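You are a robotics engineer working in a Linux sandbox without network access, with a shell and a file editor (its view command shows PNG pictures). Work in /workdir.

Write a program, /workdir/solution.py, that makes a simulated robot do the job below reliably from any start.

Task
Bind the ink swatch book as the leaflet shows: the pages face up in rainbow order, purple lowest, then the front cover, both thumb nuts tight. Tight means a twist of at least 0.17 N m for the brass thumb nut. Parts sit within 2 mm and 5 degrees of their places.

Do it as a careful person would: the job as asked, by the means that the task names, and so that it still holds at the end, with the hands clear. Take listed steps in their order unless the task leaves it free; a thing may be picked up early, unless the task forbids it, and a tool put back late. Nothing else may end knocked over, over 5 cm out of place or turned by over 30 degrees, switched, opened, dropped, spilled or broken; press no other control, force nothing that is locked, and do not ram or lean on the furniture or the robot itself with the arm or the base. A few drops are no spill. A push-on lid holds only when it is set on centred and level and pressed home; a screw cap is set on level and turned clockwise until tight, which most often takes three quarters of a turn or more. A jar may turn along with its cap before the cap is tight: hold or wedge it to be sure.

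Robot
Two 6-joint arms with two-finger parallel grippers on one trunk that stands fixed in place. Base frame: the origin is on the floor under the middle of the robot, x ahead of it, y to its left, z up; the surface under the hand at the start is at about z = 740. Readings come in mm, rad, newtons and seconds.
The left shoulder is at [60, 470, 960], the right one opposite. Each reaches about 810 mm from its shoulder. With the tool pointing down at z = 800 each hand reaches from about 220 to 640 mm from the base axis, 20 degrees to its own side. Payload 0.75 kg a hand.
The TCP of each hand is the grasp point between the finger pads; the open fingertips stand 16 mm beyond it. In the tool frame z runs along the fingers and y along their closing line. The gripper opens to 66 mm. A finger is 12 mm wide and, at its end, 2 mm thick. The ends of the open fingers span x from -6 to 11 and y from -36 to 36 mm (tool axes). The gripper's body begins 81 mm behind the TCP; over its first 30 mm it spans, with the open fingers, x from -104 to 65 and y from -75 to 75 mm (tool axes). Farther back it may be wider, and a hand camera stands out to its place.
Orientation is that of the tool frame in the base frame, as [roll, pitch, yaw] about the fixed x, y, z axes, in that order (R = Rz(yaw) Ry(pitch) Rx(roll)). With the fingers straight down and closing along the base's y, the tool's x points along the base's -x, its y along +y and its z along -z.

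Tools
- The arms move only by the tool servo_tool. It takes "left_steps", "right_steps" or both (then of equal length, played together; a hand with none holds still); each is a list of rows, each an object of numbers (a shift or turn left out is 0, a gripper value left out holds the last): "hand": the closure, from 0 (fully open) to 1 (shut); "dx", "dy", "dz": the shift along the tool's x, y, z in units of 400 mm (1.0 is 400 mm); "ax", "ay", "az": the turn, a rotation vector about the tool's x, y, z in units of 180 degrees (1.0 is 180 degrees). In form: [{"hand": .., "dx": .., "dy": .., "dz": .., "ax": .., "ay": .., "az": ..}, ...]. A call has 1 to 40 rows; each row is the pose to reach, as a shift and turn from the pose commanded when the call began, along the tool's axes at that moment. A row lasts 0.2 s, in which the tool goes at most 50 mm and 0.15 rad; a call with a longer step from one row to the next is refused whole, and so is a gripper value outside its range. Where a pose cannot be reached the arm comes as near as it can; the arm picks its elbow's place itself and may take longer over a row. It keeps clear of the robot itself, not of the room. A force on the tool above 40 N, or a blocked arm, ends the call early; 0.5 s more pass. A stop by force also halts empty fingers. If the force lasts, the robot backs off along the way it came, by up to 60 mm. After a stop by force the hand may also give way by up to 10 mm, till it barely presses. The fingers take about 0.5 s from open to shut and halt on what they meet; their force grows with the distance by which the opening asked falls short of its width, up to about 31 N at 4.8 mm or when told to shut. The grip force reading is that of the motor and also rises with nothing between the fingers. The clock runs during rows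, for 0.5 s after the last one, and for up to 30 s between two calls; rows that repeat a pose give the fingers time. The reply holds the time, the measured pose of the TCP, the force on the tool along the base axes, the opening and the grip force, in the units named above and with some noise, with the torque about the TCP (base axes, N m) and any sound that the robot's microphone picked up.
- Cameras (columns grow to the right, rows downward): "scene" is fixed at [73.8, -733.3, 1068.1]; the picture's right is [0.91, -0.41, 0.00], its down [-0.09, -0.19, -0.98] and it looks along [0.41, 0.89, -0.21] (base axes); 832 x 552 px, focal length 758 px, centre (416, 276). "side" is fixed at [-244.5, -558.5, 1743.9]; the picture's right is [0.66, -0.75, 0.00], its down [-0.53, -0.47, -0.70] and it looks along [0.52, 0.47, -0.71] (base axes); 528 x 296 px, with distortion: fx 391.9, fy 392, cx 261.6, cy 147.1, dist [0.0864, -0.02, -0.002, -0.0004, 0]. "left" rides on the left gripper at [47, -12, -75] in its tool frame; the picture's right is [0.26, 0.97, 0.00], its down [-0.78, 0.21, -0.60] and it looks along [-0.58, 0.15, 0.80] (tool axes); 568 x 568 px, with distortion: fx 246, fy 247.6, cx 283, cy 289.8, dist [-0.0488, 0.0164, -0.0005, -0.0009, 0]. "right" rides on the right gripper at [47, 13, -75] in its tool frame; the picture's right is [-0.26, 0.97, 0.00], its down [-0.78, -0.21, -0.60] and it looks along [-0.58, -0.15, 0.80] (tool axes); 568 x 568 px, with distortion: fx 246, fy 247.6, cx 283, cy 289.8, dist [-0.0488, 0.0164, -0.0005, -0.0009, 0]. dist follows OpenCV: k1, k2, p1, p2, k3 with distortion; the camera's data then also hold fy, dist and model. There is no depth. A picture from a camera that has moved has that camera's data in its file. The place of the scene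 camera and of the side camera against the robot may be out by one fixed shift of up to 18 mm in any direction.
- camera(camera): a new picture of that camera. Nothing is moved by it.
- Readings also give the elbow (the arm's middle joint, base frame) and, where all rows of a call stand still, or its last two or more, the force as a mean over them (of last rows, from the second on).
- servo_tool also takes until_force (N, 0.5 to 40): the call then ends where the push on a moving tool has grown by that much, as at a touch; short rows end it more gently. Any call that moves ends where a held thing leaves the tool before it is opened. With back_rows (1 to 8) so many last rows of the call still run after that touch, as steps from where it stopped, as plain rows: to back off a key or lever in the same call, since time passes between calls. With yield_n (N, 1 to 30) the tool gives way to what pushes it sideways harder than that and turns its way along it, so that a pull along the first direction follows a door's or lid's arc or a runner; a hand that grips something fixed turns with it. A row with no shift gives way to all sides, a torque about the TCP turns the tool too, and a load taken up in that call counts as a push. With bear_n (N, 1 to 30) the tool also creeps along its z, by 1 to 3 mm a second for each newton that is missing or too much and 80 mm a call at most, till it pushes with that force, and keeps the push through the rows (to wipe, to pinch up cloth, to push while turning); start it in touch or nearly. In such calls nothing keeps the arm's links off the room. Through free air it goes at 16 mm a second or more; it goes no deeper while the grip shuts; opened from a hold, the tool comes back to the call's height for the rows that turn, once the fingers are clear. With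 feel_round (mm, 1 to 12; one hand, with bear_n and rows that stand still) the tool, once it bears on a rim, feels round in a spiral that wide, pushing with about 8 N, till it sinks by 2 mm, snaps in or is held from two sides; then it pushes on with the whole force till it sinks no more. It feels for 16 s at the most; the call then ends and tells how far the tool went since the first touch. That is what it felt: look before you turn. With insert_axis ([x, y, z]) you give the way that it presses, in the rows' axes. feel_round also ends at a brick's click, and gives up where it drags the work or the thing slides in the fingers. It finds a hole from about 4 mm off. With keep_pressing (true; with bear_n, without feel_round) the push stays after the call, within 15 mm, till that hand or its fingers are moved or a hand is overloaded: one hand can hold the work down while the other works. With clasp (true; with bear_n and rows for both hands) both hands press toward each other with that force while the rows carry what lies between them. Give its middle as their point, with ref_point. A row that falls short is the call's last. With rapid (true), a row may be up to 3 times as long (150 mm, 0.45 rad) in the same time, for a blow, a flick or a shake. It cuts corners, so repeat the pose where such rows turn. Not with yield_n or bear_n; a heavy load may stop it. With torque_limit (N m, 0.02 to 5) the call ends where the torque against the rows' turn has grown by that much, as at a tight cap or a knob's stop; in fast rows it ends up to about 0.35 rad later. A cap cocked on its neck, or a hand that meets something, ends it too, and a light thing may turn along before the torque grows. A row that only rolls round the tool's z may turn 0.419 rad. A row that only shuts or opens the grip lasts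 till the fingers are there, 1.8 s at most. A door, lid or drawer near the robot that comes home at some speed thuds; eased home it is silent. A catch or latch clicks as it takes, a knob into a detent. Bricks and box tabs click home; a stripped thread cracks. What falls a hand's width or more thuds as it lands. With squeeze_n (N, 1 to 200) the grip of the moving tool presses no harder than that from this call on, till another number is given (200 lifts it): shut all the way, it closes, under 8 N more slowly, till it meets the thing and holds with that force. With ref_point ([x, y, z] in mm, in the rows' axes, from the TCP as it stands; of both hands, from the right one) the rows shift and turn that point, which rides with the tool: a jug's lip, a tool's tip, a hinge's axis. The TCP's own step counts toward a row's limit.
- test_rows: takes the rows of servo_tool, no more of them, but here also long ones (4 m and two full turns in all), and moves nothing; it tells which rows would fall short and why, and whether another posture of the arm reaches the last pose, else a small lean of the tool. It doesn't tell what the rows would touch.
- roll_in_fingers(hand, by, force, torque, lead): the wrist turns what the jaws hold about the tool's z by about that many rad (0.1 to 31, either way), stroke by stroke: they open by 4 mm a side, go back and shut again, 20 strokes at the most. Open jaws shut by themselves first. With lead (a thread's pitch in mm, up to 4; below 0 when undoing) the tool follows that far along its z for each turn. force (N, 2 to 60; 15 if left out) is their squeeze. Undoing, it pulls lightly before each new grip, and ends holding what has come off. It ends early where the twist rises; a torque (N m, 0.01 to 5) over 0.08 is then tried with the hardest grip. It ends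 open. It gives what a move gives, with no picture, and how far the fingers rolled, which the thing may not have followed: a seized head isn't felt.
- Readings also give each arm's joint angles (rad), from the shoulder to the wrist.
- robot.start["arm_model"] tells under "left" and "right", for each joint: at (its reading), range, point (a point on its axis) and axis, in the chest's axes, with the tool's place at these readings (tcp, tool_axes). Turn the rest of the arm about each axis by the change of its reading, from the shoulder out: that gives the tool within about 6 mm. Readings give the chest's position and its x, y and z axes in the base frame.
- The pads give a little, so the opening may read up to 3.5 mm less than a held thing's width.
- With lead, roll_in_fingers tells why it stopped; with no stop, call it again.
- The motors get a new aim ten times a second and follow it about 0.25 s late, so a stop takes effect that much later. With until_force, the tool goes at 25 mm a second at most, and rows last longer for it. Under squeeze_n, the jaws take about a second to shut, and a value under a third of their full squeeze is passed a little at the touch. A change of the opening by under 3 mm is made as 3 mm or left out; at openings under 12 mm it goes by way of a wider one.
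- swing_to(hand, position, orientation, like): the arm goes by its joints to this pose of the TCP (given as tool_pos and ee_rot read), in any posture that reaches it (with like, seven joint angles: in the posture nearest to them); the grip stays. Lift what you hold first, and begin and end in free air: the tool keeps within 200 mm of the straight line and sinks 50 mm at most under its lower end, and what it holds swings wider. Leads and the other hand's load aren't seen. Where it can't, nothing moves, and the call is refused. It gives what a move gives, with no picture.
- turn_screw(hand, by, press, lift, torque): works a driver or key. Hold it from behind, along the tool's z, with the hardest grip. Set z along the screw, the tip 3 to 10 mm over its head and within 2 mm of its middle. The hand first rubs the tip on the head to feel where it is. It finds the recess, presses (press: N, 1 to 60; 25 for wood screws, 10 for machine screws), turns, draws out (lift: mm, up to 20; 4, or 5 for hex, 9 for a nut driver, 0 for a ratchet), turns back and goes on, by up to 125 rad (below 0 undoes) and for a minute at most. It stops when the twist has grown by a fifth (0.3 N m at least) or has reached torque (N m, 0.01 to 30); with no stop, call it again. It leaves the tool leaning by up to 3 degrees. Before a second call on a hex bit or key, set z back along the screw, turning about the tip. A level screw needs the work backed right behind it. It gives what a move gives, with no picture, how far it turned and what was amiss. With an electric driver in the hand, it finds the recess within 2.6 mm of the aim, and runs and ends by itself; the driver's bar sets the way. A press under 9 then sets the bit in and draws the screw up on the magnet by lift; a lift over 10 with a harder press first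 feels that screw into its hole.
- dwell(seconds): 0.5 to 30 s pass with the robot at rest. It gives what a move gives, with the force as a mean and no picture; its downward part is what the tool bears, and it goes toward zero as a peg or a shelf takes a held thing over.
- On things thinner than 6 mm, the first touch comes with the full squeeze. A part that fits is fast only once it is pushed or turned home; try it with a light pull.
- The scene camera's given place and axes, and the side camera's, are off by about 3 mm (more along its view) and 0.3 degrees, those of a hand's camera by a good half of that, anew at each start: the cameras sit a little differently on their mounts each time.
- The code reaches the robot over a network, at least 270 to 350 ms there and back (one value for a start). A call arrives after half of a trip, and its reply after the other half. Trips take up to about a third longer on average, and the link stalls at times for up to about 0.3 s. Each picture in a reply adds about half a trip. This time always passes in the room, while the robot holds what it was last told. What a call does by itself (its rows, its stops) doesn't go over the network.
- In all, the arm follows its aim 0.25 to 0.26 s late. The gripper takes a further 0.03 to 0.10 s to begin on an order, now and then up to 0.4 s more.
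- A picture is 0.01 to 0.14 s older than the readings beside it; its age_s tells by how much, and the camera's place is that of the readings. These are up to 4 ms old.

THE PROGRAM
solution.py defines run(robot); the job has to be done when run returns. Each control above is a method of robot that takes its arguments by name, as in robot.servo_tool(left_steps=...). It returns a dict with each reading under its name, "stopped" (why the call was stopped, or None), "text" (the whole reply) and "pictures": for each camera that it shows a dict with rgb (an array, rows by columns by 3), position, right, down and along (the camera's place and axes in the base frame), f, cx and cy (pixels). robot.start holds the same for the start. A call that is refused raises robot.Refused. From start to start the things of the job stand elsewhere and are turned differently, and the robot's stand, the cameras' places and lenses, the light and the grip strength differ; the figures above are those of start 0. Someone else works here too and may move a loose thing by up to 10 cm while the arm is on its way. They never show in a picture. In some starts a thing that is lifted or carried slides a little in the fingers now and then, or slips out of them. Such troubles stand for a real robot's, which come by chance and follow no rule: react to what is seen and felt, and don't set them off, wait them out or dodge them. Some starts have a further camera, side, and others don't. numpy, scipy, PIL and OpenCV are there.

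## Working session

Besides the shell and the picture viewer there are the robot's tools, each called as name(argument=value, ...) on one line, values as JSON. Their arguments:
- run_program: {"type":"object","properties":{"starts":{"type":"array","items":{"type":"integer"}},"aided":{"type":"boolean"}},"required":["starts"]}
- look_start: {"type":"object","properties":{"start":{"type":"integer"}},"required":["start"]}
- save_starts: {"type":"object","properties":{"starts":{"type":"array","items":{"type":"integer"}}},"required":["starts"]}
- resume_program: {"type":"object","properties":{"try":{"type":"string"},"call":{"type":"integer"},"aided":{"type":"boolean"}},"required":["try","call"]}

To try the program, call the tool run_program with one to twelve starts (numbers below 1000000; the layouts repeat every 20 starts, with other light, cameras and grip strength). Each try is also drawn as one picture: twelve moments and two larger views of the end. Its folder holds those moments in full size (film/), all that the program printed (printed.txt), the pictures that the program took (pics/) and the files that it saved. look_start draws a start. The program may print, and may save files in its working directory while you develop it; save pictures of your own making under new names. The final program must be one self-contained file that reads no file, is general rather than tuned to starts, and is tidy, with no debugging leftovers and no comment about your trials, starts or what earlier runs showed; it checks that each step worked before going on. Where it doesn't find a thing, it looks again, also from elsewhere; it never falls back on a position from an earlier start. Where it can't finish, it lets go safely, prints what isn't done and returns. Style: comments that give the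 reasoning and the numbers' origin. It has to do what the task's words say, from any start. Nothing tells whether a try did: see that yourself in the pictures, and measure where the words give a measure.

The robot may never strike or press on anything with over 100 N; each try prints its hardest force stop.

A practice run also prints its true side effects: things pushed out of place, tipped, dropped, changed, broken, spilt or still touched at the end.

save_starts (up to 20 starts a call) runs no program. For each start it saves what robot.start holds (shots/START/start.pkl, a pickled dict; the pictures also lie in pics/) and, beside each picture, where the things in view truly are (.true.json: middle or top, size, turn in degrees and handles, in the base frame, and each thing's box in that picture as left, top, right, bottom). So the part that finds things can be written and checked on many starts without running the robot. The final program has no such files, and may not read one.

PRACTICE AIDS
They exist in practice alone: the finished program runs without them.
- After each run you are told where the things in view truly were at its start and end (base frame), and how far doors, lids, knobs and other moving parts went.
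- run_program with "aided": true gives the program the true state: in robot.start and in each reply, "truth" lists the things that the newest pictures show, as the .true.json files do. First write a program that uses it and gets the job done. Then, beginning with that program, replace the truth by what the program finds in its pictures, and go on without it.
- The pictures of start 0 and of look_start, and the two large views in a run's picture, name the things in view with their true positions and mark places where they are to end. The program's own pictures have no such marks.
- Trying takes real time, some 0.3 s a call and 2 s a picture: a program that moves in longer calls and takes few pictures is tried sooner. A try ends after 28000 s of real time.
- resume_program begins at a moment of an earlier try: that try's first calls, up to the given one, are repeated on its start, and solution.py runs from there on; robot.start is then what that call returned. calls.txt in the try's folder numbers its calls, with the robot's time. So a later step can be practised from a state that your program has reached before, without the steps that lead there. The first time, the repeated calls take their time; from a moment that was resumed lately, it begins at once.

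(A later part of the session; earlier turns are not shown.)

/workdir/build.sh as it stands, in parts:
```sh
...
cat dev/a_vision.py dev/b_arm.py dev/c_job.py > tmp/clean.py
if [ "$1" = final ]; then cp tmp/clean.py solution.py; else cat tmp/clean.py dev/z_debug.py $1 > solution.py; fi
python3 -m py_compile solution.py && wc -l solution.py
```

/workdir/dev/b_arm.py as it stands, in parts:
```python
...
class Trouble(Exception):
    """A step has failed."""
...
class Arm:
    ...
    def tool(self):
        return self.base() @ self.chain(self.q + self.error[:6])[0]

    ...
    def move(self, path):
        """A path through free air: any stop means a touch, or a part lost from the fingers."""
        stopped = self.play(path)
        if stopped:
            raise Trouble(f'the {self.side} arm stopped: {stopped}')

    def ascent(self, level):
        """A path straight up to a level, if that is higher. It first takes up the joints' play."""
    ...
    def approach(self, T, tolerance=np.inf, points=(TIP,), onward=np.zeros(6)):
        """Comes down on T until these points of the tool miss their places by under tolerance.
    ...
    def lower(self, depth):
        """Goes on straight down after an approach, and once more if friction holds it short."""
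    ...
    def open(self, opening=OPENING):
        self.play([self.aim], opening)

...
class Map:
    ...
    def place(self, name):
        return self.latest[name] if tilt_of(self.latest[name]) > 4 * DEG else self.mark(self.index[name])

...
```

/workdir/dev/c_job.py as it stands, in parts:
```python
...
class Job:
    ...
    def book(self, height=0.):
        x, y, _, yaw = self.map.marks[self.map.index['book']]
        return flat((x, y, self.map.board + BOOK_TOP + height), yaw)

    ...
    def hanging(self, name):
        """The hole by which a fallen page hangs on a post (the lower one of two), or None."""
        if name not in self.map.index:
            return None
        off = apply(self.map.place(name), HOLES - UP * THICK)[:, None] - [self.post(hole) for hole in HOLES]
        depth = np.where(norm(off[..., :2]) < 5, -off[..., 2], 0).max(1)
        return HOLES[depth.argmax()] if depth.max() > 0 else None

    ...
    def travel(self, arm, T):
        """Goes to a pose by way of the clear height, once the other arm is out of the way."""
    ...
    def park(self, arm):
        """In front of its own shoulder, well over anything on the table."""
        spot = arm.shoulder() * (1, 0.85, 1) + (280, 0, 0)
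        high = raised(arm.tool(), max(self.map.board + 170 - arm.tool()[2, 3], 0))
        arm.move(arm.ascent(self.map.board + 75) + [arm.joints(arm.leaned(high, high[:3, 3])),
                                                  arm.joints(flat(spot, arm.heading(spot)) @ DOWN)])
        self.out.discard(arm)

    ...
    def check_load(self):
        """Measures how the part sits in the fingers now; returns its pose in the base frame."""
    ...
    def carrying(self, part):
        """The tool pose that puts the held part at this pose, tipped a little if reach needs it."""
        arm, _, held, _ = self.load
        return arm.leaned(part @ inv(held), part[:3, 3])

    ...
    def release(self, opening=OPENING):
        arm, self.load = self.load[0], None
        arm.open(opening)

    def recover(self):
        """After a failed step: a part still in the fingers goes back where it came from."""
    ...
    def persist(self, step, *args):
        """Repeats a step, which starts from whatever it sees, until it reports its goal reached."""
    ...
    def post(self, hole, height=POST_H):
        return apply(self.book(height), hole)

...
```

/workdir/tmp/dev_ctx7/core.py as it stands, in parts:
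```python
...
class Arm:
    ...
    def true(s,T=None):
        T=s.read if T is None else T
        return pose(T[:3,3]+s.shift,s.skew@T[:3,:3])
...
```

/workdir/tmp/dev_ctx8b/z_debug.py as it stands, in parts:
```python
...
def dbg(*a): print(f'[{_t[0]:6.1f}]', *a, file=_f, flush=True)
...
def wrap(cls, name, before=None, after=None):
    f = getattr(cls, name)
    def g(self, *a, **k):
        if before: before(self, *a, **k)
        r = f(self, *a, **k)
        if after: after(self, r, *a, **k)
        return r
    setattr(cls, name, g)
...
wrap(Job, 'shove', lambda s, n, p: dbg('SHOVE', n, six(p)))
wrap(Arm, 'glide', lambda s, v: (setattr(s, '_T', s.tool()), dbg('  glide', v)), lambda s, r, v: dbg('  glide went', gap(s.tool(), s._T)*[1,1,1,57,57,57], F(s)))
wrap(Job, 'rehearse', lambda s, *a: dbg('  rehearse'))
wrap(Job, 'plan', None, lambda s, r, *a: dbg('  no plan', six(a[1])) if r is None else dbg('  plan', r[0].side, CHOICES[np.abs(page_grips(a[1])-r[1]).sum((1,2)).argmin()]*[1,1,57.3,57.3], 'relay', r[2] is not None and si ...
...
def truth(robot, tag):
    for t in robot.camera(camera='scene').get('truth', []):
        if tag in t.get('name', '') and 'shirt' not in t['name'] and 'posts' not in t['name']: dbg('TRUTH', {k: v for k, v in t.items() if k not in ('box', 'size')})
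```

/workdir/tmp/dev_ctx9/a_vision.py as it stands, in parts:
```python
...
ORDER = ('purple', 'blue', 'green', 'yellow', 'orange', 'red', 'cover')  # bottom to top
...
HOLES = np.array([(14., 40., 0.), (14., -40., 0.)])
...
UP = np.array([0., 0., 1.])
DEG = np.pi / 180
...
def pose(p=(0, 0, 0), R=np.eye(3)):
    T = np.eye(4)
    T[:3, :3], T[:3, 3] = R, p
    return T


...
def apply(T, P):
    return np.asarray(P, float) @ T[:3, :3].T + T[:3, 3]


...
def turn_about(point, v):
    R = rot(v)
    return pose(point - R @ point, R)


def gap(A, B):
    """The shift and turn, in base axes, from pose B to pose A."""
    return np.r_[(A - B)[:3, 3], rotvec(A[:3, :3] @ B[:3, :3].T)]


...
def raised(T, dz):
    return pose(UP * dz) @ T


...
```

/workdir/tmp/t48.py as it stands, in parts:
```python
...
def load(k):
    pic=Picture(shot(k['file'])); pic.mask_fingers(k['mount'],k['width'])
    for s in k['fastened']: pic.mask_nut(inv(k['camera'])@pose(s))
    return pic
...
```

```bash
cd /workdir && grep -n "^HOLES\|^HALF_X\|^THICK\|^POST_H\|^TAB\|^BOOK_TOP\|^PAGE_TOP\|^TIP\|^ORDER" dev/a_vision.py
python3 - <<'E'
import re
s=open('dev/z_debug.py').read()
s=s.replace("dbg('  glide', v))","dbg('  glide', len(v), gap(v[-1], s.tool())*[1,1,1,57,57,57]))")
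s=s.replace("wrap(Job, 'rehearse'","wrap(Job, 'grasp', lambda s, a, n, *r: dbg('  GRASP', n, 'hanging', s.hanging(n)))\nwrap(Job, 'rehearse'")
open('dev/z_debug.py','w').write(s)
E
cat > dev/x11.py <<'E'
def _run(robot):
    j = Job(robot); j.persist(j.seek_book)
    seed = int(abs(robot.start['left_tool_pos'][0] * 10)) % 4
    cases = [[(4, 0), (-15, 1), (35, 0)], [(12, 1), (-5, 0), (-40, 1)], [(-8, 1), (20, 0), (5, 1)], [(-20, 0), (8, 0), (-3.5, 1)]][seed]
    todo = dict(zip(('purple', 'green', 'yellow'), cases))
    orig = Job.slide_on
    def sabotage(s, height, holes, place):
        name = s.load[1]
        if name not in todo: return orig(s, height, holes, place)
        th, k = todo.pop(name); arm = s.load[0]; dbg('SABOTAGE', name, th, k)
        at = lambda: turn_about(s.post(HOLES[k]), UP * th * DEG) @ pose((0, 0, height)) @ place()
        s.travel(arm, s.carrying(raised(at(), 35))); arm.approach(s.carrying(raised(at(), 13))); s.check_load()
        arm.approach(s.carrying(raised(at(), 2.5)), 0.7, apply(s.load[2], holes[k:k + 1]))
        arm.lower(apply(arm.tool() @ s.load[2], holes)[:, 2].max() - place()[2, 3] + 1.5)
        s.release(); arm.move(arm.ascent(arm.tool()[2, 3] + 45))
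        s.lost[name] = [s.book()[:3, 3]]
        truth(robot, name); truth(robot, 'back')
        raise Trouble('sabotage')
    Job.slide_on = sabotage
    try:
        for name in ORDER[:4]:
            j.persist(j.bind, name); print('Done', name); truth(robot, name); truth(robot, 'back')
    except j.failures as t: print('gave up', t); j.recover()
    for arm in j.arms: j.park(arm)
E
awk 'length>110{print FILENAME": "FNR}' dev/[abc]_*.py; ./build.sh dev/x11.py; cat shots/309/pics/*scene.true.json | head -c 1500
```

```text
16:ORDER = ('purple', 'blue', 'green', 'yellow', 'orange', 'red', 'cover')  # bottom to top
17:TAB = dict(zip(ORDER, (-52.5, -31.5, -10.5, 10.5, 31.5, 52.5, None)))    # y of the 18 x 8 index tab
20:HALF_X, HALF_Y, THICK = 24., 63., 3.
21:HOLES = np.array([(14., 40., 0.), (14., -40., 0.)])
27:PAGE_TOP, BOOK_TOP = 13., 15.  # over the board: a page on its rest, the back cover in its cradle
179:TIP, TIP_HALF = np.array([3.35, 0., 16.]), 4.75  # middle and half width of the fingers' ends
1711 solution.py
{"time_s": 0.0, "things": [{"name": "purple swatch page", "centre": [366.0, -155.0, 761.0], "size": [126.0, 56.0, 3.0], "yaw": -90.0, "tilt": 0, "foot_top_z": [760.0, 763.0], "box": [468, 395, 593, 461]}, {"name": "blue swatch page", "centre": [454.0, 225.0, 761.0], "size": [126.0, 56.0, 3.0], "yaw": -90.0, "tilt": 0, "foot_top_z": [760.0, 763.0], "box": [288, 287, 374, 323]}, {"name": "green swatch page", "centre": [278.0, -155.0, 761.0], "size": [126.0, 56.0, 3.0], "yaw": -90.0, "tilt": 0, "foot_top_z": [760.0, 763.0], "box": [419, 430, 552, 503]}, {"name": "yellow swatch page", "centre": [278.0, 225.0, 761.0], "size": [126.0, 56.0, 3.0], "yaw": -90.0, "tilt": 0, "foot_top_z": [760.0, 763.0], "box": [188, 329, 282, 374]}, {"name": "orange swatch page",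 "centre": [454.0, -155.0, 761.0], "size": [126.0, 56.0, 3.0], "yaw": -90.0, "tilt": 0, "foot_top_z": [760.0, 763.0], "box": [510, 364, 628, 419]}, {"name": "red swatch page", "centre": [366.0, 225.0, 761.0], "size": [126.0, 56.0, 3.0], "yaw": -90.0, "tilt": 0, "foot_top_z": [760.0, 763.0], "box": [237, 307, 331, 347]}, {"name": "front cover", "centre": [462.0, 35.0, 761.0], "size": [126.0, 48.0, 3.0], "yaw": -90.0, "tilt": 0, "foot_top_z": [760.0, 763.0], "box": [389, 321, 489, 364]}, {"name": "brass thumb nut", "centre": [282.0, 75.0, 757.0], "size": [25.0, 25.0, 14.0], "yaw": -90.0, "tilt": 0, "foot_top_z": [750.0, 764.0], "box": [307, 381, 329, 400]}, {"name": "brass thumb nut", "centre": [282.0, -5.0, 757.0], "size": [25.
```

```bash
cd /workdir && python3 -c "
import json
for t in json.load(open('shots/309/pics/000_scene.true.json'))['things']: print(t['name'])
"; python3 -c "
import pickle,glob
for s in (0,1,2,3,4,6,7,9,11,17,18,19):
    try: print(s, int(abs(pickle.load(open(f'shots/{s}/start.pkl','rb'))['left_tool_pos'][0]*10))%4)
    except Exception as e: print(s,e)
"
```

```text
purple swatch page
blue swatch page
green swatch page
yellow swatch page
orange swatch page
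red swatch page
front cover
brass thumb nut
brass thumb nut
back cover with posts
swatch book board
leaflet
leaf-stamped t-shirt
0 0
1 3
2 1
3 2
4 2
6 1
7 3
9 2
11 3
17 2
18 2
19 1
```

```bash
cd /workdir && sed -i "s/and 'posts' not in t\['name'\]:/and (tag == 'back' or 'posts' not in t['name']):/" dev/z_debug.py && ./build.sh dev/x11.py
```

```text
1711 solution.py
```

run_program(starts=[17,0,2,7], aided=true)

```text
start 17: the program ran to its end; ended at 2233 s after 1177 calls; force stops 0; side effects: none; picture: runs/043_start17/film.png
truly, at the start (base frame, mm): purple swatch page middle [366.0, -155.0, 761.0], turned -90.0 degrees; blue swatch page middle [454.0, 225.0, 761.0], turned -90.0 degrees; green swatch page middle [278.0, -155.0, 761.0], turned -90.0 degrees; yellow swatch page middle [278.0, 225.0, 761.0], turned -90.0 degrees; orange swatch page middle [454.0, -155.0, 761.0], turned -90.0 degrees; red swatch page middle [366.0, 225.0, 761.0], turned -90.0 degrees; front cover middle [462.0, 35.0, 761.0], turned -90.0 degrees; brass thumb nut middle [282.0, 75.0, 757.0], turned -90.0 degrees; brass thumb nut middle [282.0, -5.0, 757.0], turned -90.0 degrees; back cover with posts middle [370.0, 35.0, 780.0], turned -90.0 degrees; swatch book board middle [370.0, 35.0, 753.0], turned -90.0 degrees; leaflet middle [625.0, -95.0, 873.0], turned -88.0 degrees; leaf-stamped t-shirt middle [398.0, -406.0, 770.0], its own corners (two of the hem, then the upper outer ends) [[417.0, -358.0, 742.0], [412.0, -423.0, 741.0], [415.0, -490.0, 741.0], [359.0, -344.0, 741.0]], the middle of its top edge [387.0, -459.0, 767.0], 21% lying open
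truly, at the end (base frame, mm): purple swatch page middle [372.0, 32.0, 771.0], turned -81.0 degrees; blue swatch page middle [454.0, 223.0, 761.0], turned -90.0 degrees; green swatch page middle [454.0, 224.0, 764.0], turned -90.0 degrees; yellow swatch page middle [278.0, 224.0, 761.0], turned -90.0 degrees; orange swatch page middle [454.0, -155.0, 761.0], turned -90.0 degrees; red swatch page middle [366.0, 224.0, 761.0], turned -90.0 degrees; front cover middle [462.0, 35.0, 761.0], turned -90.0 degrees; brass thumb nut middle [282.0, 74.0, 757.0], turned -90.0 degrees; brass thumb nut middle [282.0, -6.0, 757.0], turned -90.0 degrees; leaf-stamped t-shirt middle [398.0, -406.0, 770.0], its own corners (two of the hem, then the upper outer ends) [[417.0, -358.0, 742.0], [412.0, -423.0, 741.0], [415.0, -490.0, 741.0], [359.0, -344.0, 741.0]], the middle of its top edge [387.0, -459.0, 767.0], 21% lying open; folded yellow t-shirt middle [350.0, -715.0, 771.0], turned -89.0 degrees; folded yellow t-shirt middle [360.0, -711.0, 750.0], turned -91.0 degrees; back cover with posts middle [376.0, 33.0, 784.0], turned -82.0 degrees; swatch book board middle [370.0, 34.0, 753.0], turned -90.0 degrees; leaflet middle [625.0, -95.0, 873.0], turned -88.0 degrees
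Trying again: sabotage
Done purple
Done blue
Trying again: sabotage
Trying again: the book is nowhere to be seen
Trying again: the book is nowhere to be seen
Trying again: the book is nowhere to be seen
Trying again: the book is nowhere to be seen
Trying again: the book is nowhere to be seen
Trying again: the book is nowhere to be seen
Trying again: the book is nowhere to be seen
Trying again: the book is nowhere to be seen
gave up it failed again and again

start 0: the program ran to its end; ended at 174 s after 92 calls; force stops 0; side effects: none; picture: runs/043_start0/film.png
truly, at the start (base frame, mm): purple swatch page middle [416.0, -155.0, 761.0], turned -90.0 degrees; blue swatch page middle [504.0, 225.0, 761.0], turned -90.0 degrees; green swatch page middle [328.0, -155.0, 761.0], turned -90.0 degrees; yellow swatch page middle [328.0, 225.0, 761.0], turned -90.0 degrees; orange swatch page middle [504.0, -155.0, 761.0], turned -90.0 degrees; red swatch page middle [416.0, 225.0, 761.0], turned -90.0 degrees; front cover middle [512.0, 35.0, 761.0], turned -90.0 degrees; brass thumb nut middle [332.0, 75.0, 757.0], turned -90.0 degrees; brass thumb nut middle [332.0, -5.0, 757.0], turned -90.0 degrees; back cover with posts middle [420.0, 35.0, 780.0], turned -90.0 degrees; leaf-stamped t-shirt middle [448.0, -406.0, 770.0], its own corners (two of the hem, then the upper outer ends) [[467.0, -358.0, 742.0], [462.0, -423.0, 741.0], [465.0, -490.0, 741.0], [409.0, -344.0, 741.0]], the middle of its top edge [437.0, -459.0, 767.0], 21% lying open; swatch book board middle [420.0, 35.0, 753.0], turned -90.0 degrees; leaflet middle [696.0, -10.0, 873.0], turned -90.0 degrees
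truly, at the end (base frame, mm): purple swatch page middle [419.0, 35.0, 785.0], turned -90.0 degrees; blue swatch page middle [504.0, 225.0, 761.0], turned -90.0 degrees; green swatch page middle [328.0, -155.0, 761.0], turned -90.0 degrees; yellow swatch page middle [328.0, 225.0, 761.0], turned -90.0 degrees; orange swatch page middle [504.0, -155.0, 761.0], turned -90.0 degrees; red swatch page middle [416.0, 225.0, 761.0], turned -90.0 degrees; front cover middle [512.0, 35.0, 761.0], turned -90.0 degrees; brass thumb nut middle [332.0, 75.0, 757.0], turned -90.0 degrees; brass thumb nut middle [332.0, -5.0, 757.0], turned -90.0 degrees; leaf-stamped t-shirt middle [448.0, -406.0, 770.0], its own corners (two of the hem, then the upper outer ends) [[467.0, -358.0, 742.0], [462.0, -423.0, 741.0], [465.0, -490.0, 741.0], [409.0, -344.0, 741.0]], the middle of its top edge [437.0, -459.0, 767.0], 21% lying open; folded yellow t-shirt middle [400.0, -715.0, 771.0], turned -89.0 degrees; folded yellow t-shirt middle [410.0, -711.0, 750.0], turned -91.0 degrees; back cover with posts middle [420.0, 35.0, 780.0], turned -90.0 degrees; swatch book board middle [420.0, 35.0, 753.0], turned -90.0 degrees
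Trying again: sabotage
Trying again: the purple page can be neither taken nor pushed
Trying again: the purple page can be neither taken nor pushed
Trying again: the purple page can be neither taken nor pushed
Trying again: the purple page can be neither taken nor pushed
Trying again: the purple page can be neither taken nor pushed
Trying again: the purple page can be neither taken nor pushed
Trying again: the purple page can be neither taken nor pushed
Trying again: the purple page can be neither taken nor pushed
Trying again: the purple page can be neither taken nor pushed
Trying again: the purple page can be neither taken nor pushed
Trying again: the purple page can be neither taken nor pushed
gave up it failed again and again

start 2: the program ran to its end; ended at 1351 s after 726 calls; force stops 0; side effects: none; picture: runs/043_start2/film.png
truly, at the start (base frame, mm): purple swatch page middle [416.0, -55.0, 761.0], turned -90.0 degrees; blue swatch page middle [504.0, 325.0, 761.0], turned -90.0 degrees; green swatch page middle [328.0, -55.0, 761.0], turned -90.0 degrees; yellow swatch page middle [328.0, 325.0, 761.0], turned -90.0 degrees; orange swatch page middle [504.0, -55.0, 761.0], turned -90.0 degrees; red swatch page middle [416.0, 325.0, 761.0], turned -90.0 degrees; front cover middle [512.0, 135.0, 761.0], turned -90.0 degrees; brass thumb nut middle [332.0, 187.0, 757.0], turned 69.0 degrees; brass thumb nut middle [332.0, 95.0, 757.0], turned -90.0 degrees; back cover with posts middle [420.0, 135.0, 780.0], turned -90.0 degrees; swatch book board middle [420.0, 135.0, 753.0], turned -90.0 degrees; leaflet middle [688.0, 79.0, 873.0], turned -91.0 degrees; leaf-stamped t-shirt middle [448.0, -306.0, 770.0], its own corners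 (two of the hem, then the upper outer ends) [[467.0, -258.0, 742.0], [462.0, -323.0, 741.0], [465.0, -390.0, 741.0], [409.0, -244.0, 741.0]], the middle of its top edge [437.0, -359.0, 767.0], 21% lying open
truly, at the end (base frame, mm): purple swatch page middle [420.0, -55.0, 761.0], turned -86.0 degrees; blue swatch page middle [504.0, 325.0, 761.0], turned -90.0 degrees; green swatch page middle [328.0, -55.0, 761.0], turned -90.0 degrees; yellow swatch page middle [328.0, 325.0, 761.0], turned -90.0 degrees; orange swatch page middle [504.0, -55.0, 761.0], turned -90.0 degrees; red swatch page middle [416.0, 325.0, 761.0], turned -90.0 degrees; front cover middle [512.0, 135.0, 761.0], turned -90.0 degrees; brass thumb nut middle [332.0, 187.0, 757.0], turned 69.0 degrees; brass thumb nut middle [332.0, 95.0, 757.0], turned -90.0 degrees; leaf-stamped t-shirt middle [448.0, -306.0, 770.0], its own corners (two of the hem, then the upper outer ends) [[467.0, -258.0, 742.0], [462.0, -323.0, 741.0], [465.0, -390.0, 741.0], [409.0, -244.0, 741.0]], the middle of its top edge [437.0, -359.0, 767.0], 21% lying open; folded yellow t-shirt middle [400.0, -615.0, 771.0], turned -89.0 degrees; folded yellow t-shirt middle [410.0, -610.0, 750.0], turned -91.0 degrees; swatch book board middle [420.0, 135.0, 753.0], turned -90.0 degrees; back cover with posts middle [428.0, 116.0, 783.0], turned -91.0 degrees
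Trying again: sabotage
Trying again: the left arm stopped: stopped in row 4 (left hand): the held thing left the tool; the commanded pose is now the measured one
Trying again: the book is not where it was
Trying again: the book is not where it was
Trying again: the book is not where it was
Trying again: the book is not where it was
Trying again: the book is not where it was
Trying again: the book is not where it was
Trying again: the book is not where it was
Trying again: the book is not where it was
Trying again: the book is not where it was
gave up it failed again and again

start 7: the program ran to its end; ended at 2068 s after 1148 calls; force stops 0; side effects: none; picture: runs/043_start7/film.png
truly, at the start (base frame, mm): purple swatch page middle [516.0, -105.0, 761.0], turned -90.0 degrees; blue swatch page middle [604.0, 275.0, 761.0], turned -90.0 degrees; green swatch page middle [428.0, -105.0, 761.0], turned -90.0 degrees; yellow swatch page middle [428.0, 275.0, 761.0], turned -90.0 degrees; orange swatch page middle [604.0, -105.0, 761.0], turned -90.0 degrees; red swatch page middle [516.0, 275.0, 761.0], turned -90.0 degrees; front cover middle [612.0, 85.0, 761.0], turned -90.0 degrees; brass thumb nut middle [412.0, 139.0, 757.0], turned 38.0 degrees; brass thumb nut middle [421.0, 57.0, 757.0], turned 71.0 degrees; back cover with posts middle [520.0, 85.0, 780.0], turned -90.0 degrees; swatch book board middle [520.0, 85.0, 753.0], turned -90.0 degrees; leaf-stamped t-shirt middle [548.0, -356.0, 770.0], its own corners (two of the hem, then the upper outer ends) [[567.0, -307.0, 742.0], [562.0, -373.0, 741.0], [565.0, -440.0, 741.0], [509.0, -293.0, 741.0]], the middle of its top edge [537.0, -409.0, 767.0], 21% lying open
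truly, at the end (base frame, mm): purple swatch page middle [606.0, 274.0, 765.0], turned -90.0 degrees; blue swatch page middle [606.0, 274.0, 768.0], turned -90.0 degrees; green swatch page middle [607.0, 274.0, 771.0], turned -90.0 degrees; yellow swatch page middle [426.0, 276.0, 761.0], turned -90.0 degrees; orange swatch page middle [603.0, -104.0, 761.0], turned -90.0 degrees; red swatch page middle [514.0, 276.0, 761.0], turned -90.0 degrees; front cover middle [611.0, 86.0, 761.0], turned -90.0 degrees; brass thumb nut middle [411.0, 140.0, 757.0], turned 38.0 degrees; brass thumb nut middle [420.0, 58.0, 757.0], turned 71.0 degrees; leaf-stamped t-shirt middle [548.0, -356.0, 770.0], its own corners (two of the hem, then the upper outer ends) [[567.0, -307.0, 742.0], [562.0, -373.0, 741.0], [565.0, -440.0, 741.0], [509.0, -293.0, 741.0]], the middle of its top edge [537.0, -409.0, 767.0], 21% lying open; back cover with posts middle [610.0, 274.0, 778.0], turned -90.0 degrees; folded yellow t-shirt middle [500.0, -664.0, 771.0], turned -89.0 degrees; folded yellow t-shirt middle [510.0, -660.0, 750.0], turned -91.0 degrees; swatch book board middle [519.0, 86.0, 753.0], turned -90.0 degrees
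Trying again: sabotage
Done purple
Done blue
Trying again: sabotage
Trying again: the book is nowhere to be seen
Trying again: the book is nowhere to be seen
Trying again: the book is nowhere to be seen
Trying again: the book is nowhere to be seen
Trying again: the book is nowhere to be seen
Trying again: the book is nowhere to be seen
Trying again: the book is nowhere to be seen
Trying again: the book is nowhere to be seen
gave up it failed again and again
```

```bash
cd /workdir; for s in 17 2 7; do echo ==== $s; n=$(grep -n "SABOTAGE" runs/043_start$s/dbg.txt | tail -1 | cut -d: -f1); tail -n +$n runs/043_start$s/dbg.txt | grep -v "picture" | cut -c1-230 | head -48; done
```

```text
==== 17
[ 332.1] SABOTAGE green 20 0
[ 339.5]   approach right [381.72  45.9  826.45] x 1 miss [-0.11  0.15 -5.17 -0.14  0.14 -0.02] lag [-2.26  9.03  5.57  2.92 -2.06 -3.55] #171 F [-0.4, -1.4, 1.2] M [-0.03, -0.01, 0.02] w 47.4 g 10.3
[ 340.9]     saw red(0.95,[-0.2  0.4 -1.4]) | marks 13
[ 340.9]   held [385.71  35.03 809.73] yaw 20.6 tilt [-0.29  0.35] slip [ 0.    0.05 -0.03  0.04  0.13  0.01]
[ 359.9]   approach right [381.71  45.82 816.01] x 5 miss [ 0.93 -0.74  0.67  0.25 -0.11  0.04] lag [-2.65  1.23 12.27  1.62 -6.25 -1.87] #178 F [-0.9, -0.7, 0.7] M [-0.05, 0.04, 0.01] w 47.4 g 9.9
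[ 361.4]   lower 4.8 went [-0.26 -0.62 -4.62 -0.15  0.07  0.02] #179 F [-4.5, -3.1, 1.8] M [-0.08, -0.02, 0.01] w 47.4 g 10.6
[ 363.4]   open went [ 0.1  -0.19 -0.   -0.07 -0.15  0.09] #180 F [-1.2, -2.6, 0.1] M [0.04, -0.02, -0.01] w 65.9 g 0.1
[ 365.5] TRUTH {'name': 'green swatch page', 'centre': [382.0, 31.0, 791.0], 'yaw': -68.0, 'tilt': 15, 'foot_top_z': [772.0, 810.0]}
[ 365.5] TRUTH {'name': 'back cover with posts', 'centre': [370.0, 34.0, 780.0], 'yaw': -90.0, 'tilt': 0, 'foot_top_z': [762.0, 799.0]}
[ 365.5] RECOVER <run_path>.Trouble: sabotage
[ 367.5]   open went [-0.11  0.31  1.31  0.13 -0.01 -0.01] #184 F [1.3, 1.4, -1.4] M [0.04, -0.02, 0.01] w 65.9 g 0.0
[ 367.5] BIND green False book [371.42  37.32 765.38] yaw 0.6 tilt [0. 0.]
[ 376.6]     saw green(0.97,[-0.3  1.1 -0.7]) cover(0.85,[-0.3 -0.   0.3]) orange(0.99,[-0.  -0.5 -0.2]) | marks 14
[ 376.6]   plan left [ 1. 40.  0.  0.] relay [456.7  228.78 763.44] yaw 0.7 tilt [0. 0.]
[ 382.3]   approach left [372.86  71.45 812.73] x 1 miss [-0.74  0.53  1.4  -0.25  0.01  0.22] lag [-3.43 13.75  7.97 -1.71 -4.3  -4.1 ] #190 F [1.1, -0.2, 1.6] M [0.08, 0.08, 0.03] w 65.9 g 0.0
[ 383.6]     saw green(0.88,[-0.6  1.6  0.6]) | marks 14
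[ 383.6]   GRASP green hanging [14. 40.  0.]
[ 386.8]   approach left [372.31  72.7  796.99] x 1 miss [ 0.5   0.77 -0.32 -0.14 -0.07 -0.03] lag [-2.78 14.13  6.68 -2.37 -2.68 -2.73] #193 F [0.8, -1.0, 0.1] M [0.07, 0.04, 0.01] w 65.9 g 0.1
[ 388.2]   lower 4.7 went [-0.33  0.35 -3.78  0.01 -0.01  0.02] #194 F [0.0, 0.2, 1.3] M [0.09, 0.08, 0.01] w 65.9 g 0.0
[ 390.8]   shut went [-0.61  0.98 -1.97  0.18  0.12 -0.29] #195 F [-0.3, 1.0, 3.8] M [0.05, -0.03, -0.01] w 47.4 g 10.0
[ 392.2]     saw  | marks 14
[ 392.2]   held [387.6   37.73 791.64] yaw 20.3 tilt [-15.07   5.09] slip [ 0.51 -1.95  0.12 -0.12  0.04  0.17]
[ 392.2]   glide 8 [-0.76 -2.34 22.08 14.85 -4.85 -0.  ]
[ 402.2]   glide went [-0.83 -2.17 21.55 15.11 -5.06  0.14] #206 F [-2.0, 4.4, 0.3] M [-0.05, 0.0, -0.03] w 47.4 g 10.3
[ 405.6]     saw  | marks 14
[ 405.6]   held [383.02  35.59 831.23] yaw 19.9 tilt [-4.4  -3.15] slip [-0.95 -0.03  5.26 -5.93 -2.02 -0.93]
[ 411.4]   approach left [455.02 267.71 790.91] x 1 miss [-2.96  0.38 -1.09 -0.07  0.59 -0.1 ] lag [ -2.61  15.26   0.89 -11.97  -4.89   6.09] #211 F [-0.2, -0.7, 1.0] M [0.04, 0.11, 0.01] w 47.4 g 10.3
[ 417.4]   approach left [455.02 267.71 775.91] x 2 miss [-1.24  0.99 -1.2  -0.41  0.31  0.02] lag [ -3.28  13.08  -7.18 -16.76  -1.4   11.71] #213 F [-2.8, 2.1, 0.4] M [0.07, 0.07, 0.0] w 47.4 g 10.1
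[ 420.1]   lower 3.8 went [ 1.12  0.61 -4.18  0.2  -0.17  0.17] #215 F [-2.8, 1.8, 0.2] M [0.05, 0.05, 0.06] w 47.4 g 9.9
[ 421.4]   open went [ 1.94 -0.77  0.89 -0.18 -0.23 -0.14] #216 F [-1.8, 1.2, 2.6] M [0.02, 0.06, -0.02] w 65.9 g 0.1
[ 424.9]     saw cover(0.81,[-1.2 -0.1  0.3]) green(0.98,[0.  0.  0.1]) | marks 15
[ 424.9] CHECKPOINT 219
[ 424.9] BIND green [457.37 229.76 763.63] yaw 0.9 tilt [0. 0.] book [371.84  37.09 765.64] yaw 0.6 tilt [0. 0.]
[ 424.9]   plan left [ 1. 12.  0.  0.] relay False
[ 424.9]   rehearse
[ 431.2]     saw blue(0.91,[-0.6 -0.1  1.6]) orange(0.99,[ 0.2 -0.8 -0.5]) book(0.86,[0.2 0.5 1.5]) | marks 15
[ 436.3]     saw cover(0.94,[-0.2  0.1 -0.5]) blue(0.94,[-0.8  0.1  1.4]) book(0.70,[-0.1  0.4  1.4]) | marks 15
[ 442.0]     saw blue(0.94,[-0.5 -0.1  1.4]) orange(0.99,[ 0.2 -0.7 -0.1]) book(0.93,[0.2 0.  1.4]) | marks 15
[ 447.7]   approach left [456.74 238.74 796.8 ] x 1 miss [ 4.93 -1.69  3.64 -0.1  -0.78  0.08] lag [-3.38 13.21  7.45 -9.9  -3.45  6.13] #230 F [0.4, -0.1, 2.9] M [0.05, 0.1, 0.0] w 65.9 g 0.1
[ 449.1]     saw cover(0.85,[-0.  -0.2 -0.3]) green(0.99,[0.2 0.  0.1]) | marks 15
[ 449.1]   GRASP green hanging None
[ 455.9]   approach left [457.69 238.65 780.03] x 2 miss [-0.38  1.01  1.   -0.2  -0.02  0.05] lag [ -3.52  14.94   5.78 -11.41  -2.59   7.14] #234 F [1.0, 0.3, 1.5] M [0.04, 0.1, -0.03] w 65.9 g 0.1
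[ 457.5]   lower 6.0 went [ 0.2   0.02 -7.66  0.03 -0.01  0.15] #235 F [0.3, 0.5, 0.6] M [0.05, 0.07, -0.02] w 65.9 g 0.0
[ 460.1]   shut went [-0.61  0.39 -0.69  0.05  0.11 -0.22] #236 F [-0.2, -0.2, 5.4] M [-0.06, 0.06, 0.03] w 47.4 g 9.8
[ 463.5]     saw cover(0.87,[-0.1  0.3 -0.6]) | marks 15
[ 463.5]   held [455.67 230.76 808.46] yaw 1.3 tilt [0.09 0.52] slip [ 0.19 -1.42  2.34 -0.03  0.03  0.06]
[ 470.8]   approach left [371.5   47.19 824.57] x 1 miss [ 1.03  1.96  0.95  0.25 -0.57  0.38] lag [-3.71 20.06 -1.24 -2.34  1.1  -1.71] #241 F [0.5, -1.2, 0.6] M [0.07, 0.09, 0.01] w 47.4 g 9.8
[ 472.1]     saw orange(1.00,[-0.5  1.   1.1]) | marks 15
==== 2
[  58.2] SABOTAGE purple 12 1
[  66.4]   approach left [414.18 149.66 829.88] x 1 miss [ 1.5  -1.48  3.71 -0.7  -0.53  0.17] lag [-0.78 13.77  7.58  6.79 -1.57 -0.92] #30 F [0.6, -0.5, 0.5] M [0.03, 0.09, -0.01] w 47.3 g 10.6
[  67.8]     saw  | marks 8
[  67.8]   held [419.69 129.72 822.54] yaw 11.5 tilt [-0.59 -0.55] slip [-0.    0.01 -0.04  0.   -0.05 -0.  ]
[  70.9]   approach left [414.19 149.65 819.42] x 1 miss [-0.26 -0.33  0.95  0.18  0.12  0.17] lag [-1.34 14.05  8.55  8.67 -3.34 -4.13] #33 F [0.7, -0.3, 1.3] M [-0.01, 0.04, -0.05] w 47.3 g 10.5
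[  72.4]   lower 5.0 went [-0.7   0.14 -5.4  -0.02  0.02 -0.05] #34 F [1.4, 0.0, 1.1] M [0.06, 0.09, -0.04] w 47.3 g 10.6
[  73.7]   open went [-0.03  0.89 -1.9  -0.05  0.28 -0.09] #35 F [-0.8, -0.4, 1.1] M [0.04, 0.01, -0.01] w 66.1 g 0.1
[  75.8] TRUTH {'name': 'purple swatch page', 'centre': [407.0, 131.0, 767.0], 'yaw': -78.0, 'tilt': 0, 'foot_top_z': [766.0, 769.0]}
[  75.8] TRUTH {'name': 'back cover with posts', 'centre': [420.0, 135.0, 780.0], 'yaw': -90.0, 'tilt': 0, 'foot_top_z': [762.0, 799.0]}
[  75.8] RECOVER <run_path>.Trouble: sabotage
[  77.7]   open went [ 0.29 -0.41  1.   -0.09 -0.09 -0.04] #39 F [-0.2, -0.9, -1.8] M [-0.08, -0.07, 0.02] w 66.1 g 0.1
[  77.7] BIND purple False book [426.26 134.67 769.12] yaw -0.7 tilt [0. 0.]
[  81.6]     saw purple(0.95,[ 0.  -0.   0.2]) cover(0.89,[-0.1  0.2  0.6]) | marks 9
[  81.6]   plan left [  1. -32.  24.   0.] relay [424.02 -43.36 767.15] yaw -0.8 tilt [0. 0.]
[  88.5]   approach left [423.09 103.92 807.9 ] x 1 miss [-1.33 -1.2   0.45  0.16  0.11  0.25] lag [ -4.27  14.74   9.03  13.58  -4.04 -13.83] #44 F [0.9, 0.5, 1.0] M [0.0, 0.09, -0.04] w 66.1 g 0.1
[  89.8]     saw orange(0.99,[-0.9  1.1  1.3]) purple(0.92,[-0.   0.1  0.1]) | marks 9
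[  89.8]   GRASP purple hanging [ 14. -40.   0.]
[ 100.4]   approach left [422.55 104.13 791.92] x 3 miss [-0.07 -0.08  0.85 -0.19 -0.42 -0.28] lag [-3.31 11.86  8.53 11.61 -5.41 -8.98] #49 F [0.1, 0.0, 1.7] M [0.06, 0.07, -0.04] w 66.1 g 0.0
[ 102.0]   lower 5.8 went [ 0.11  1.18 -7.29  0.1   0.06  0.01] #50 F [0.7, -1.1, 1.3] M [0.02, 0.03, -0.05] w 66.1 g 0.0
[ 106.8]   shut went [ 1.51  0.98 -0.69  0.02 -0.05  0.08] #51 F [0.6, -0.2, 4.3] M [-0.07, 0.06, -0.16] w 49.6 g 10.6
[ 108.1]     saw  | marks 9
[ 108.1]   held [418.8  132.55 771.42] yaw 9.9 tilt [ 0.03 -0.47] slip [-0.2  -1.65  0.21  0.09 -0.09 -1.28]
[ 108.1]   glide 8 [ 0.11  0.01 37.06 -0.03  0.47 -0.  ]
[ 118.3]   glide went [ 0.49 -1.47 38.11 -0.02 -0.   -0.04] #62 F [1.9, 0.6, -2.2] M [0.0, -0.14, -0.09] w 49.3 g 10.8
[ 121.6]     saw  | marks 9
[ 121.6]   held [418.25 133.44 800.87] yaw 11.1 tilt [-22.53  -8.8 ] slip [  0.07  -2.91 -12.28 -24.53  -4.35   0.85]
[ 128.4]    #67 servo_tool ['stopped in row 4 (left hand): the held thing left the tool; the commanded pose is now the measured one']
[ 128.4] RECOVER <run_path>.Trouble: the left arm stopped: stopped in row 4 (left hand): the held thing left the tool; the commanded pose is now the measured one
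[ 132.8]   open went [ 0.11 -0.09  0.29  0.01  0.   -0.1 ] #69 F [-1.0, 0.9, -0.7] M [0.04, 0.0, 0.03] w 66.1 g 0.0
[ 132.8] BIND purple False book [425.76 135.4  768.51] yaw -0.8 tilt [0. 0.]
[ 142.6]     saw purple(0.99,[-0.  0.  0.]) cover(0.96,[-1.  -0.3  1.3]) orange(0.99,[ 0.1  0.  -0.2]) | marks 10
[ 142.6]   plan left [ 1.  8. 18.  0.] relay False
[ 142.6]   rehearse
[ 151.2]     saw  | marks 10
[ 156.2]     saw red(0.98,[ 0.1 -0.2  0.1]) cover(0.96,[-0.2 -0.   0.6]) | marks 10
[ 162.4]     saw purple(0.96,[-0.1 -0.7 -0.5]) orange(0.99,[-0.3 -0.1  0.8]) | marks 10
[ 168.2]     saw cover(0.94,[-0.3  0.   0.6]) | marks 10
[ 172.6]     saw  | marks 10
[ 177.3]     saw cover(0.90,[-2.   1.   1.8]) yellow(1.00,[-0.  -0.  -1.5]) red(0.96,[-0.2  0.1 -0.7]) | marks 10
[ 182.1]     saw purple(0.99,[ 0.2 -0.2  0.7]) green(0.99,[-0.   0.  -1.4]) orange(1.00,[-0.9  0.1  2.6]) | marks 10
[ 187.0]     saw purple(1.00,[-0.3 -1.4  0. ]) | marks 10
[ 191.6]     saw cover(0.87,[ 0.4  0.6 -0.5]) | marks 10
[ 196.8]     saw red(0.99,[-0.3  0.5 -1.1]) blue(0.99,[-0.3  0.1  0.4]) | marks 10
[ 203.7]     saw green(1.00,[ 0.2  0.2 -0.5]) orange(0.96,[ 0.  -0.6  1.4]) | marks 10
[ 211.3]     saw blue(0.96,[0.2 0.  0.3]) red(1.00,[-0.1  0.4 -0.8]) | marks 10
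[ 216.5]     saw orange(0.97,[-0.   0.1  0.8]) purple(0.99,[ 0.4  0.1 -0.8]) | marks 10
[ 222.9]     saw cover(0.98,[ 0.2 -0.6 -0.1]) yellow(0.99,[-0.1  0.1 -0.5]) | marks 10
[ 230.4]     saw green(0.96,[-0.4 -0.2  0.2]) | marks 10
==== 7
[ 340.1] SABOTAGE green 8 0
[ 348.2]   approach left [518.91 118.26 832.36] x 1 miss [ 1.2  -2.23  4.1  -0.61 -0.51  0.2 ] lag [-3.3   6.51 14.81 -0.26 -8.48 -4.84] #181 F [1.4, -0.3, 1.2] M [0.04, 0.07, -0.07] w 47.6 g 9.5
[ 349.5]     saw cover(0.88,[-1.   0.5  1. ]) | marks 13
[ 349.5]   held [525.3   83.18 822.9 ] yaw 8.5 tilt [-0.4  -0.63] slip [-0.03  0.1  -0.07  0.19 -0.15 -0.02]
[ 359.8]   approach left [518.9  118.28 821.97] x 3 miss [ 0.79  0.22 -0.36 -0.25 -0.23  0.21] lag [-2.33  7.6   9.54 -4.17 -6.79  0.15] #186 F [0.6, 0.1, 0.6] M [0.07, 0.01, -0.03] w 47.6 g 9.4
[ 361.2]   lower 4.0 went [-0.49  0.16 -3.79 -0.08  0.09 -0.  ] #187 F [0.5, -0.9, 1.4] M [0.01, 0.07, 0.0] w 47.6 g 10.1
[ 362.4]   open went [ 0.2   0.59 -1.09 -0.02  0.1   0.06] #188 F [-1.1, -0.8, 0.7] M [0.0, -0.07, 0.02] w 65.6 g 0.1
[ 364.4] TRUTH {'name': 'green swatch page', 'centre': [522.0, 85.0, 790.0], 'yaw': -81.0, 'tilt': 15, 'foot_top_z': [772.0, 808.0]}
[ 364.4] TRUTH {'name': 'back cover with posts', 'centre': [520.0, 86.0, 780.0], 'yaw': -90.0, 'tilt': 0, 'foot_top_z': [762.0, 799.0]}
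[ 364.4] RECOVER <run_path>.Trouble: sabotage
[ 366.2]   open went [ 0.39 -0.1   1.49 -0.04 -0.11  0.05] #192 F [0.2, -1.0, -2.1] M [-0.01, -0.08, 0.04] w 65.6 g 0.2
[ 366.2] BIND green False book [518.44  86.77 769.03] yaw 0.2 tilt [0. 0.]
[ 370.5]     saw green(0.93,[-0.6  2.5  0.2]) cover(0.86,[0.3 0.  1.1]) | marks 14
[ 370.5]   plan left [ 1. 40.  0.  0.] relay [606.55 277.14 766.68] yaw 0.1 tilt [0. 0.]
[ 379.1]   approach left [519.13 124.96 818.53] x 1 miss [-0.23 -0.81 -0.51  0.07 -0.13  0.04] lag [-3.05  7.41  9.4  -3.3  -5.86 -0.94] #197 F [-0.7, 1.0, 0.3] M [0.01, 0.01, 0.01] w 65.6 g 0.0
[ 380.4]     saw green(0.90,[-0.5  1.2 -0.3]) | marks 14
[ 380.4]   GRASP green hanging [14. 40.  0.]
[ 387.0]   approach left [519.19 124.96 801.34] x 2 miss [ 0.65 -0.12  0.11  0.2  -0.19 -0.23] lag [-2.34  6.3  13.23 -3.38 -7.39 -1.  ] #201 F [1.5, -0.4, 1.2] M [0.07, 0.08, -0.02] w 65.6 g 0.1
[ 388.4]   lower 5.1 went [-0.08  0.38 -4.89 -0.02  0.11  0.02] #202 F [2.0, -0.6, 1.6] M [0.05, 0.06, -0.02] w 65.6 g 0.0
[ 390.8]   shut went [-1.18  0.98 -4.29  0.07  0.29 -0.08] #203 F [-0.3, -0.4, 1.1] M [0.01, -0.03, -0.04] w 47.9 g 9.8
[ 392.0]     saw  | marks 14
[ 392.0]   held [524.53  87.47 794.12] yaw 8.4 tilt [-15.27  -1.24] slip [ 0.47 -1.7   3.29 -0.54 -0.33  0.37]
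[ 392.0]   glide 8 [ 0.19 -2.32 25.3  15.01  1.23  0.  ]
[ 401.7]   glide went [ 0.12 -2.47 24.55 15.1   1.57 -0.02] #214 F [-5.8, 4.8, -0.4] M [-0.06, -0.05, -0.01] w 47.7 g 9.4
[ 405.0]     saw  | marks 14
[ 405.0]   held [523.94  87.3  831.71] yaw 8.2 tilt [-6.07 -0.05] slip [-0.26  0.28  5.2  -6.64 -0.07 -0.36]
[ 410.6]   approach left [606.34 314.49 795.42] x 1 miss [-1.07 -3.52 -1.92 -0.49  0.23 -0.3 ] lag [ -5.6    2.77  14.31 -12.8   -5.59   3.22] #219 F [1.2, -0.9, 1.3] M [0.02, 0.04, 0.0] w 47.7 g 9.8
[ 413.0]   approach left [606.34 314.49 780.42] x 1 miss [-0.75  0.78 -1.87  0.15  0.57  0.08] lag [ -5.06  -1.61  19.84 -13.31 -11.62   3.91] #220 F [-1.5, 0.4, 0.7] M [0.01, 0.09, 0.0] w 47.7 g 9.7
[ 414.4]   lower 3.1 went [ 0.72  0.   -2.61 -0.06 -0.23  0.08] #221 F [0.7, -0.7, 1.7] M [0.0, 0.08, 0.01] w 47.7 g 9.9
[ 415.6]   open went [-0.1  0.1 -0.4 -0.   0.  -0. ] #222 F [-1.6, -0.5, 0.8] M [0.01, 0.02, -0.02] w 65.7 g 0.1
[ 418.8]     saw green(0.96,[0.  0.  0.1]) | marks 15
[ 418.8] CHECKPOINT 225
[ 418.8] BIND green [606.2  278.05 766.63] yaw 0.2 tilt [0. 0.] book [518.46  86.72 769.28] yaw 0.2 tilt [0. 0.]
[ 418.8]   plan left [ 1. 12.  6.  0.] relay False
[ 418.8]   rehearse
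[ 425.0]     saw blue(0.95,[2.2 0.6 2.4]) book(0.63,[2.5 0.7 2.5]) | marks 15
[ 429.8]     saw red(0.95,[-0.9  0.7  0.7]) cover(0.93,[-0.2  0.4  0.1]) blue(0.94,[1.9 0.7 1.9]) book(0.48,[2.6 0.7 2. ]) | marks 15
[ 435.8]     saw blue(0.90,[1.9 0.3 1.8]) orange(0.99,[-1.2  2.9  1. ]) book(0.86,[2.5 0.5 2. ]) | marks 15
[ 442.6]   approach left [606.05 288.27 799.86] x 1 miss [ 0.89  0.89  1.64  0.17 -0.26  0.59] lag [ -4.85   0.3   18.99 -11.06 -10.4   -1.58] #236 F [1.2, 0.2, 0.7] M [0.02, 0.09, 0.02] w 65.7 g 0.1
[ 443.9]     saw cover(0.74,[ 0.6  1.7 -0.5]) green(0.93,[ 0.1 -0.   0.1]) | marks 15
[ 443.9]   GRASP green hanging None
[ 450.6]   approach left [606.28 288.1  783.19] x 2 miss [ 0.62  0.38  0.26 -0.09  0.01  0.05] lag [ -3.07   1.64  16.07 -13.23  -8.39   1.76] #240 F [1.5, -1.3, 1.5] M [0.02, 0.08, 0.01] w 65.7 g 0.1
[ 452.0]   lower 5.3 went [-0.95  0.41 -6.77  0.23  0.45  0.06] #241 F [-1.2, 0.4, 1.0] M [0.0, 0.1, -0.02] w 65.7 g 0.1
[ 454.4]   shut went [ 0.12  0.5  -2.3   0.06 -0.06 -0.05] #242 F [-3.0, 1.2, 1.4] M [-0.04, -0.13, 0.01] w 47.4 g 9.7
[ 457.6]     saw cover(0.80,[ 0.3  0.6 -1. ]) | marks 15
[ 457.6]   held [603.77 279.12 808.78] yaw 0.9 tilt [0.28 1.61] slip [ 0.26 -1.53  3.71 -0.14  0.39  0.01]
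[ 464.5]   approach left [518.03  98.52 827.33] x 1 miss [ 3.04  1.38  2.89  0.07 -0.63  0.23] lag [-0.72  5.14 19.03 -5.13 -6.56 -1.28] #247 F [1.4, -1.0, 1.4] M [0.03, 0.09, 0.0] w 47.4 g 10.2
[ 465.8]     saw orange(1.00,[-1.7  3.6  1.7]) | marks 15
```

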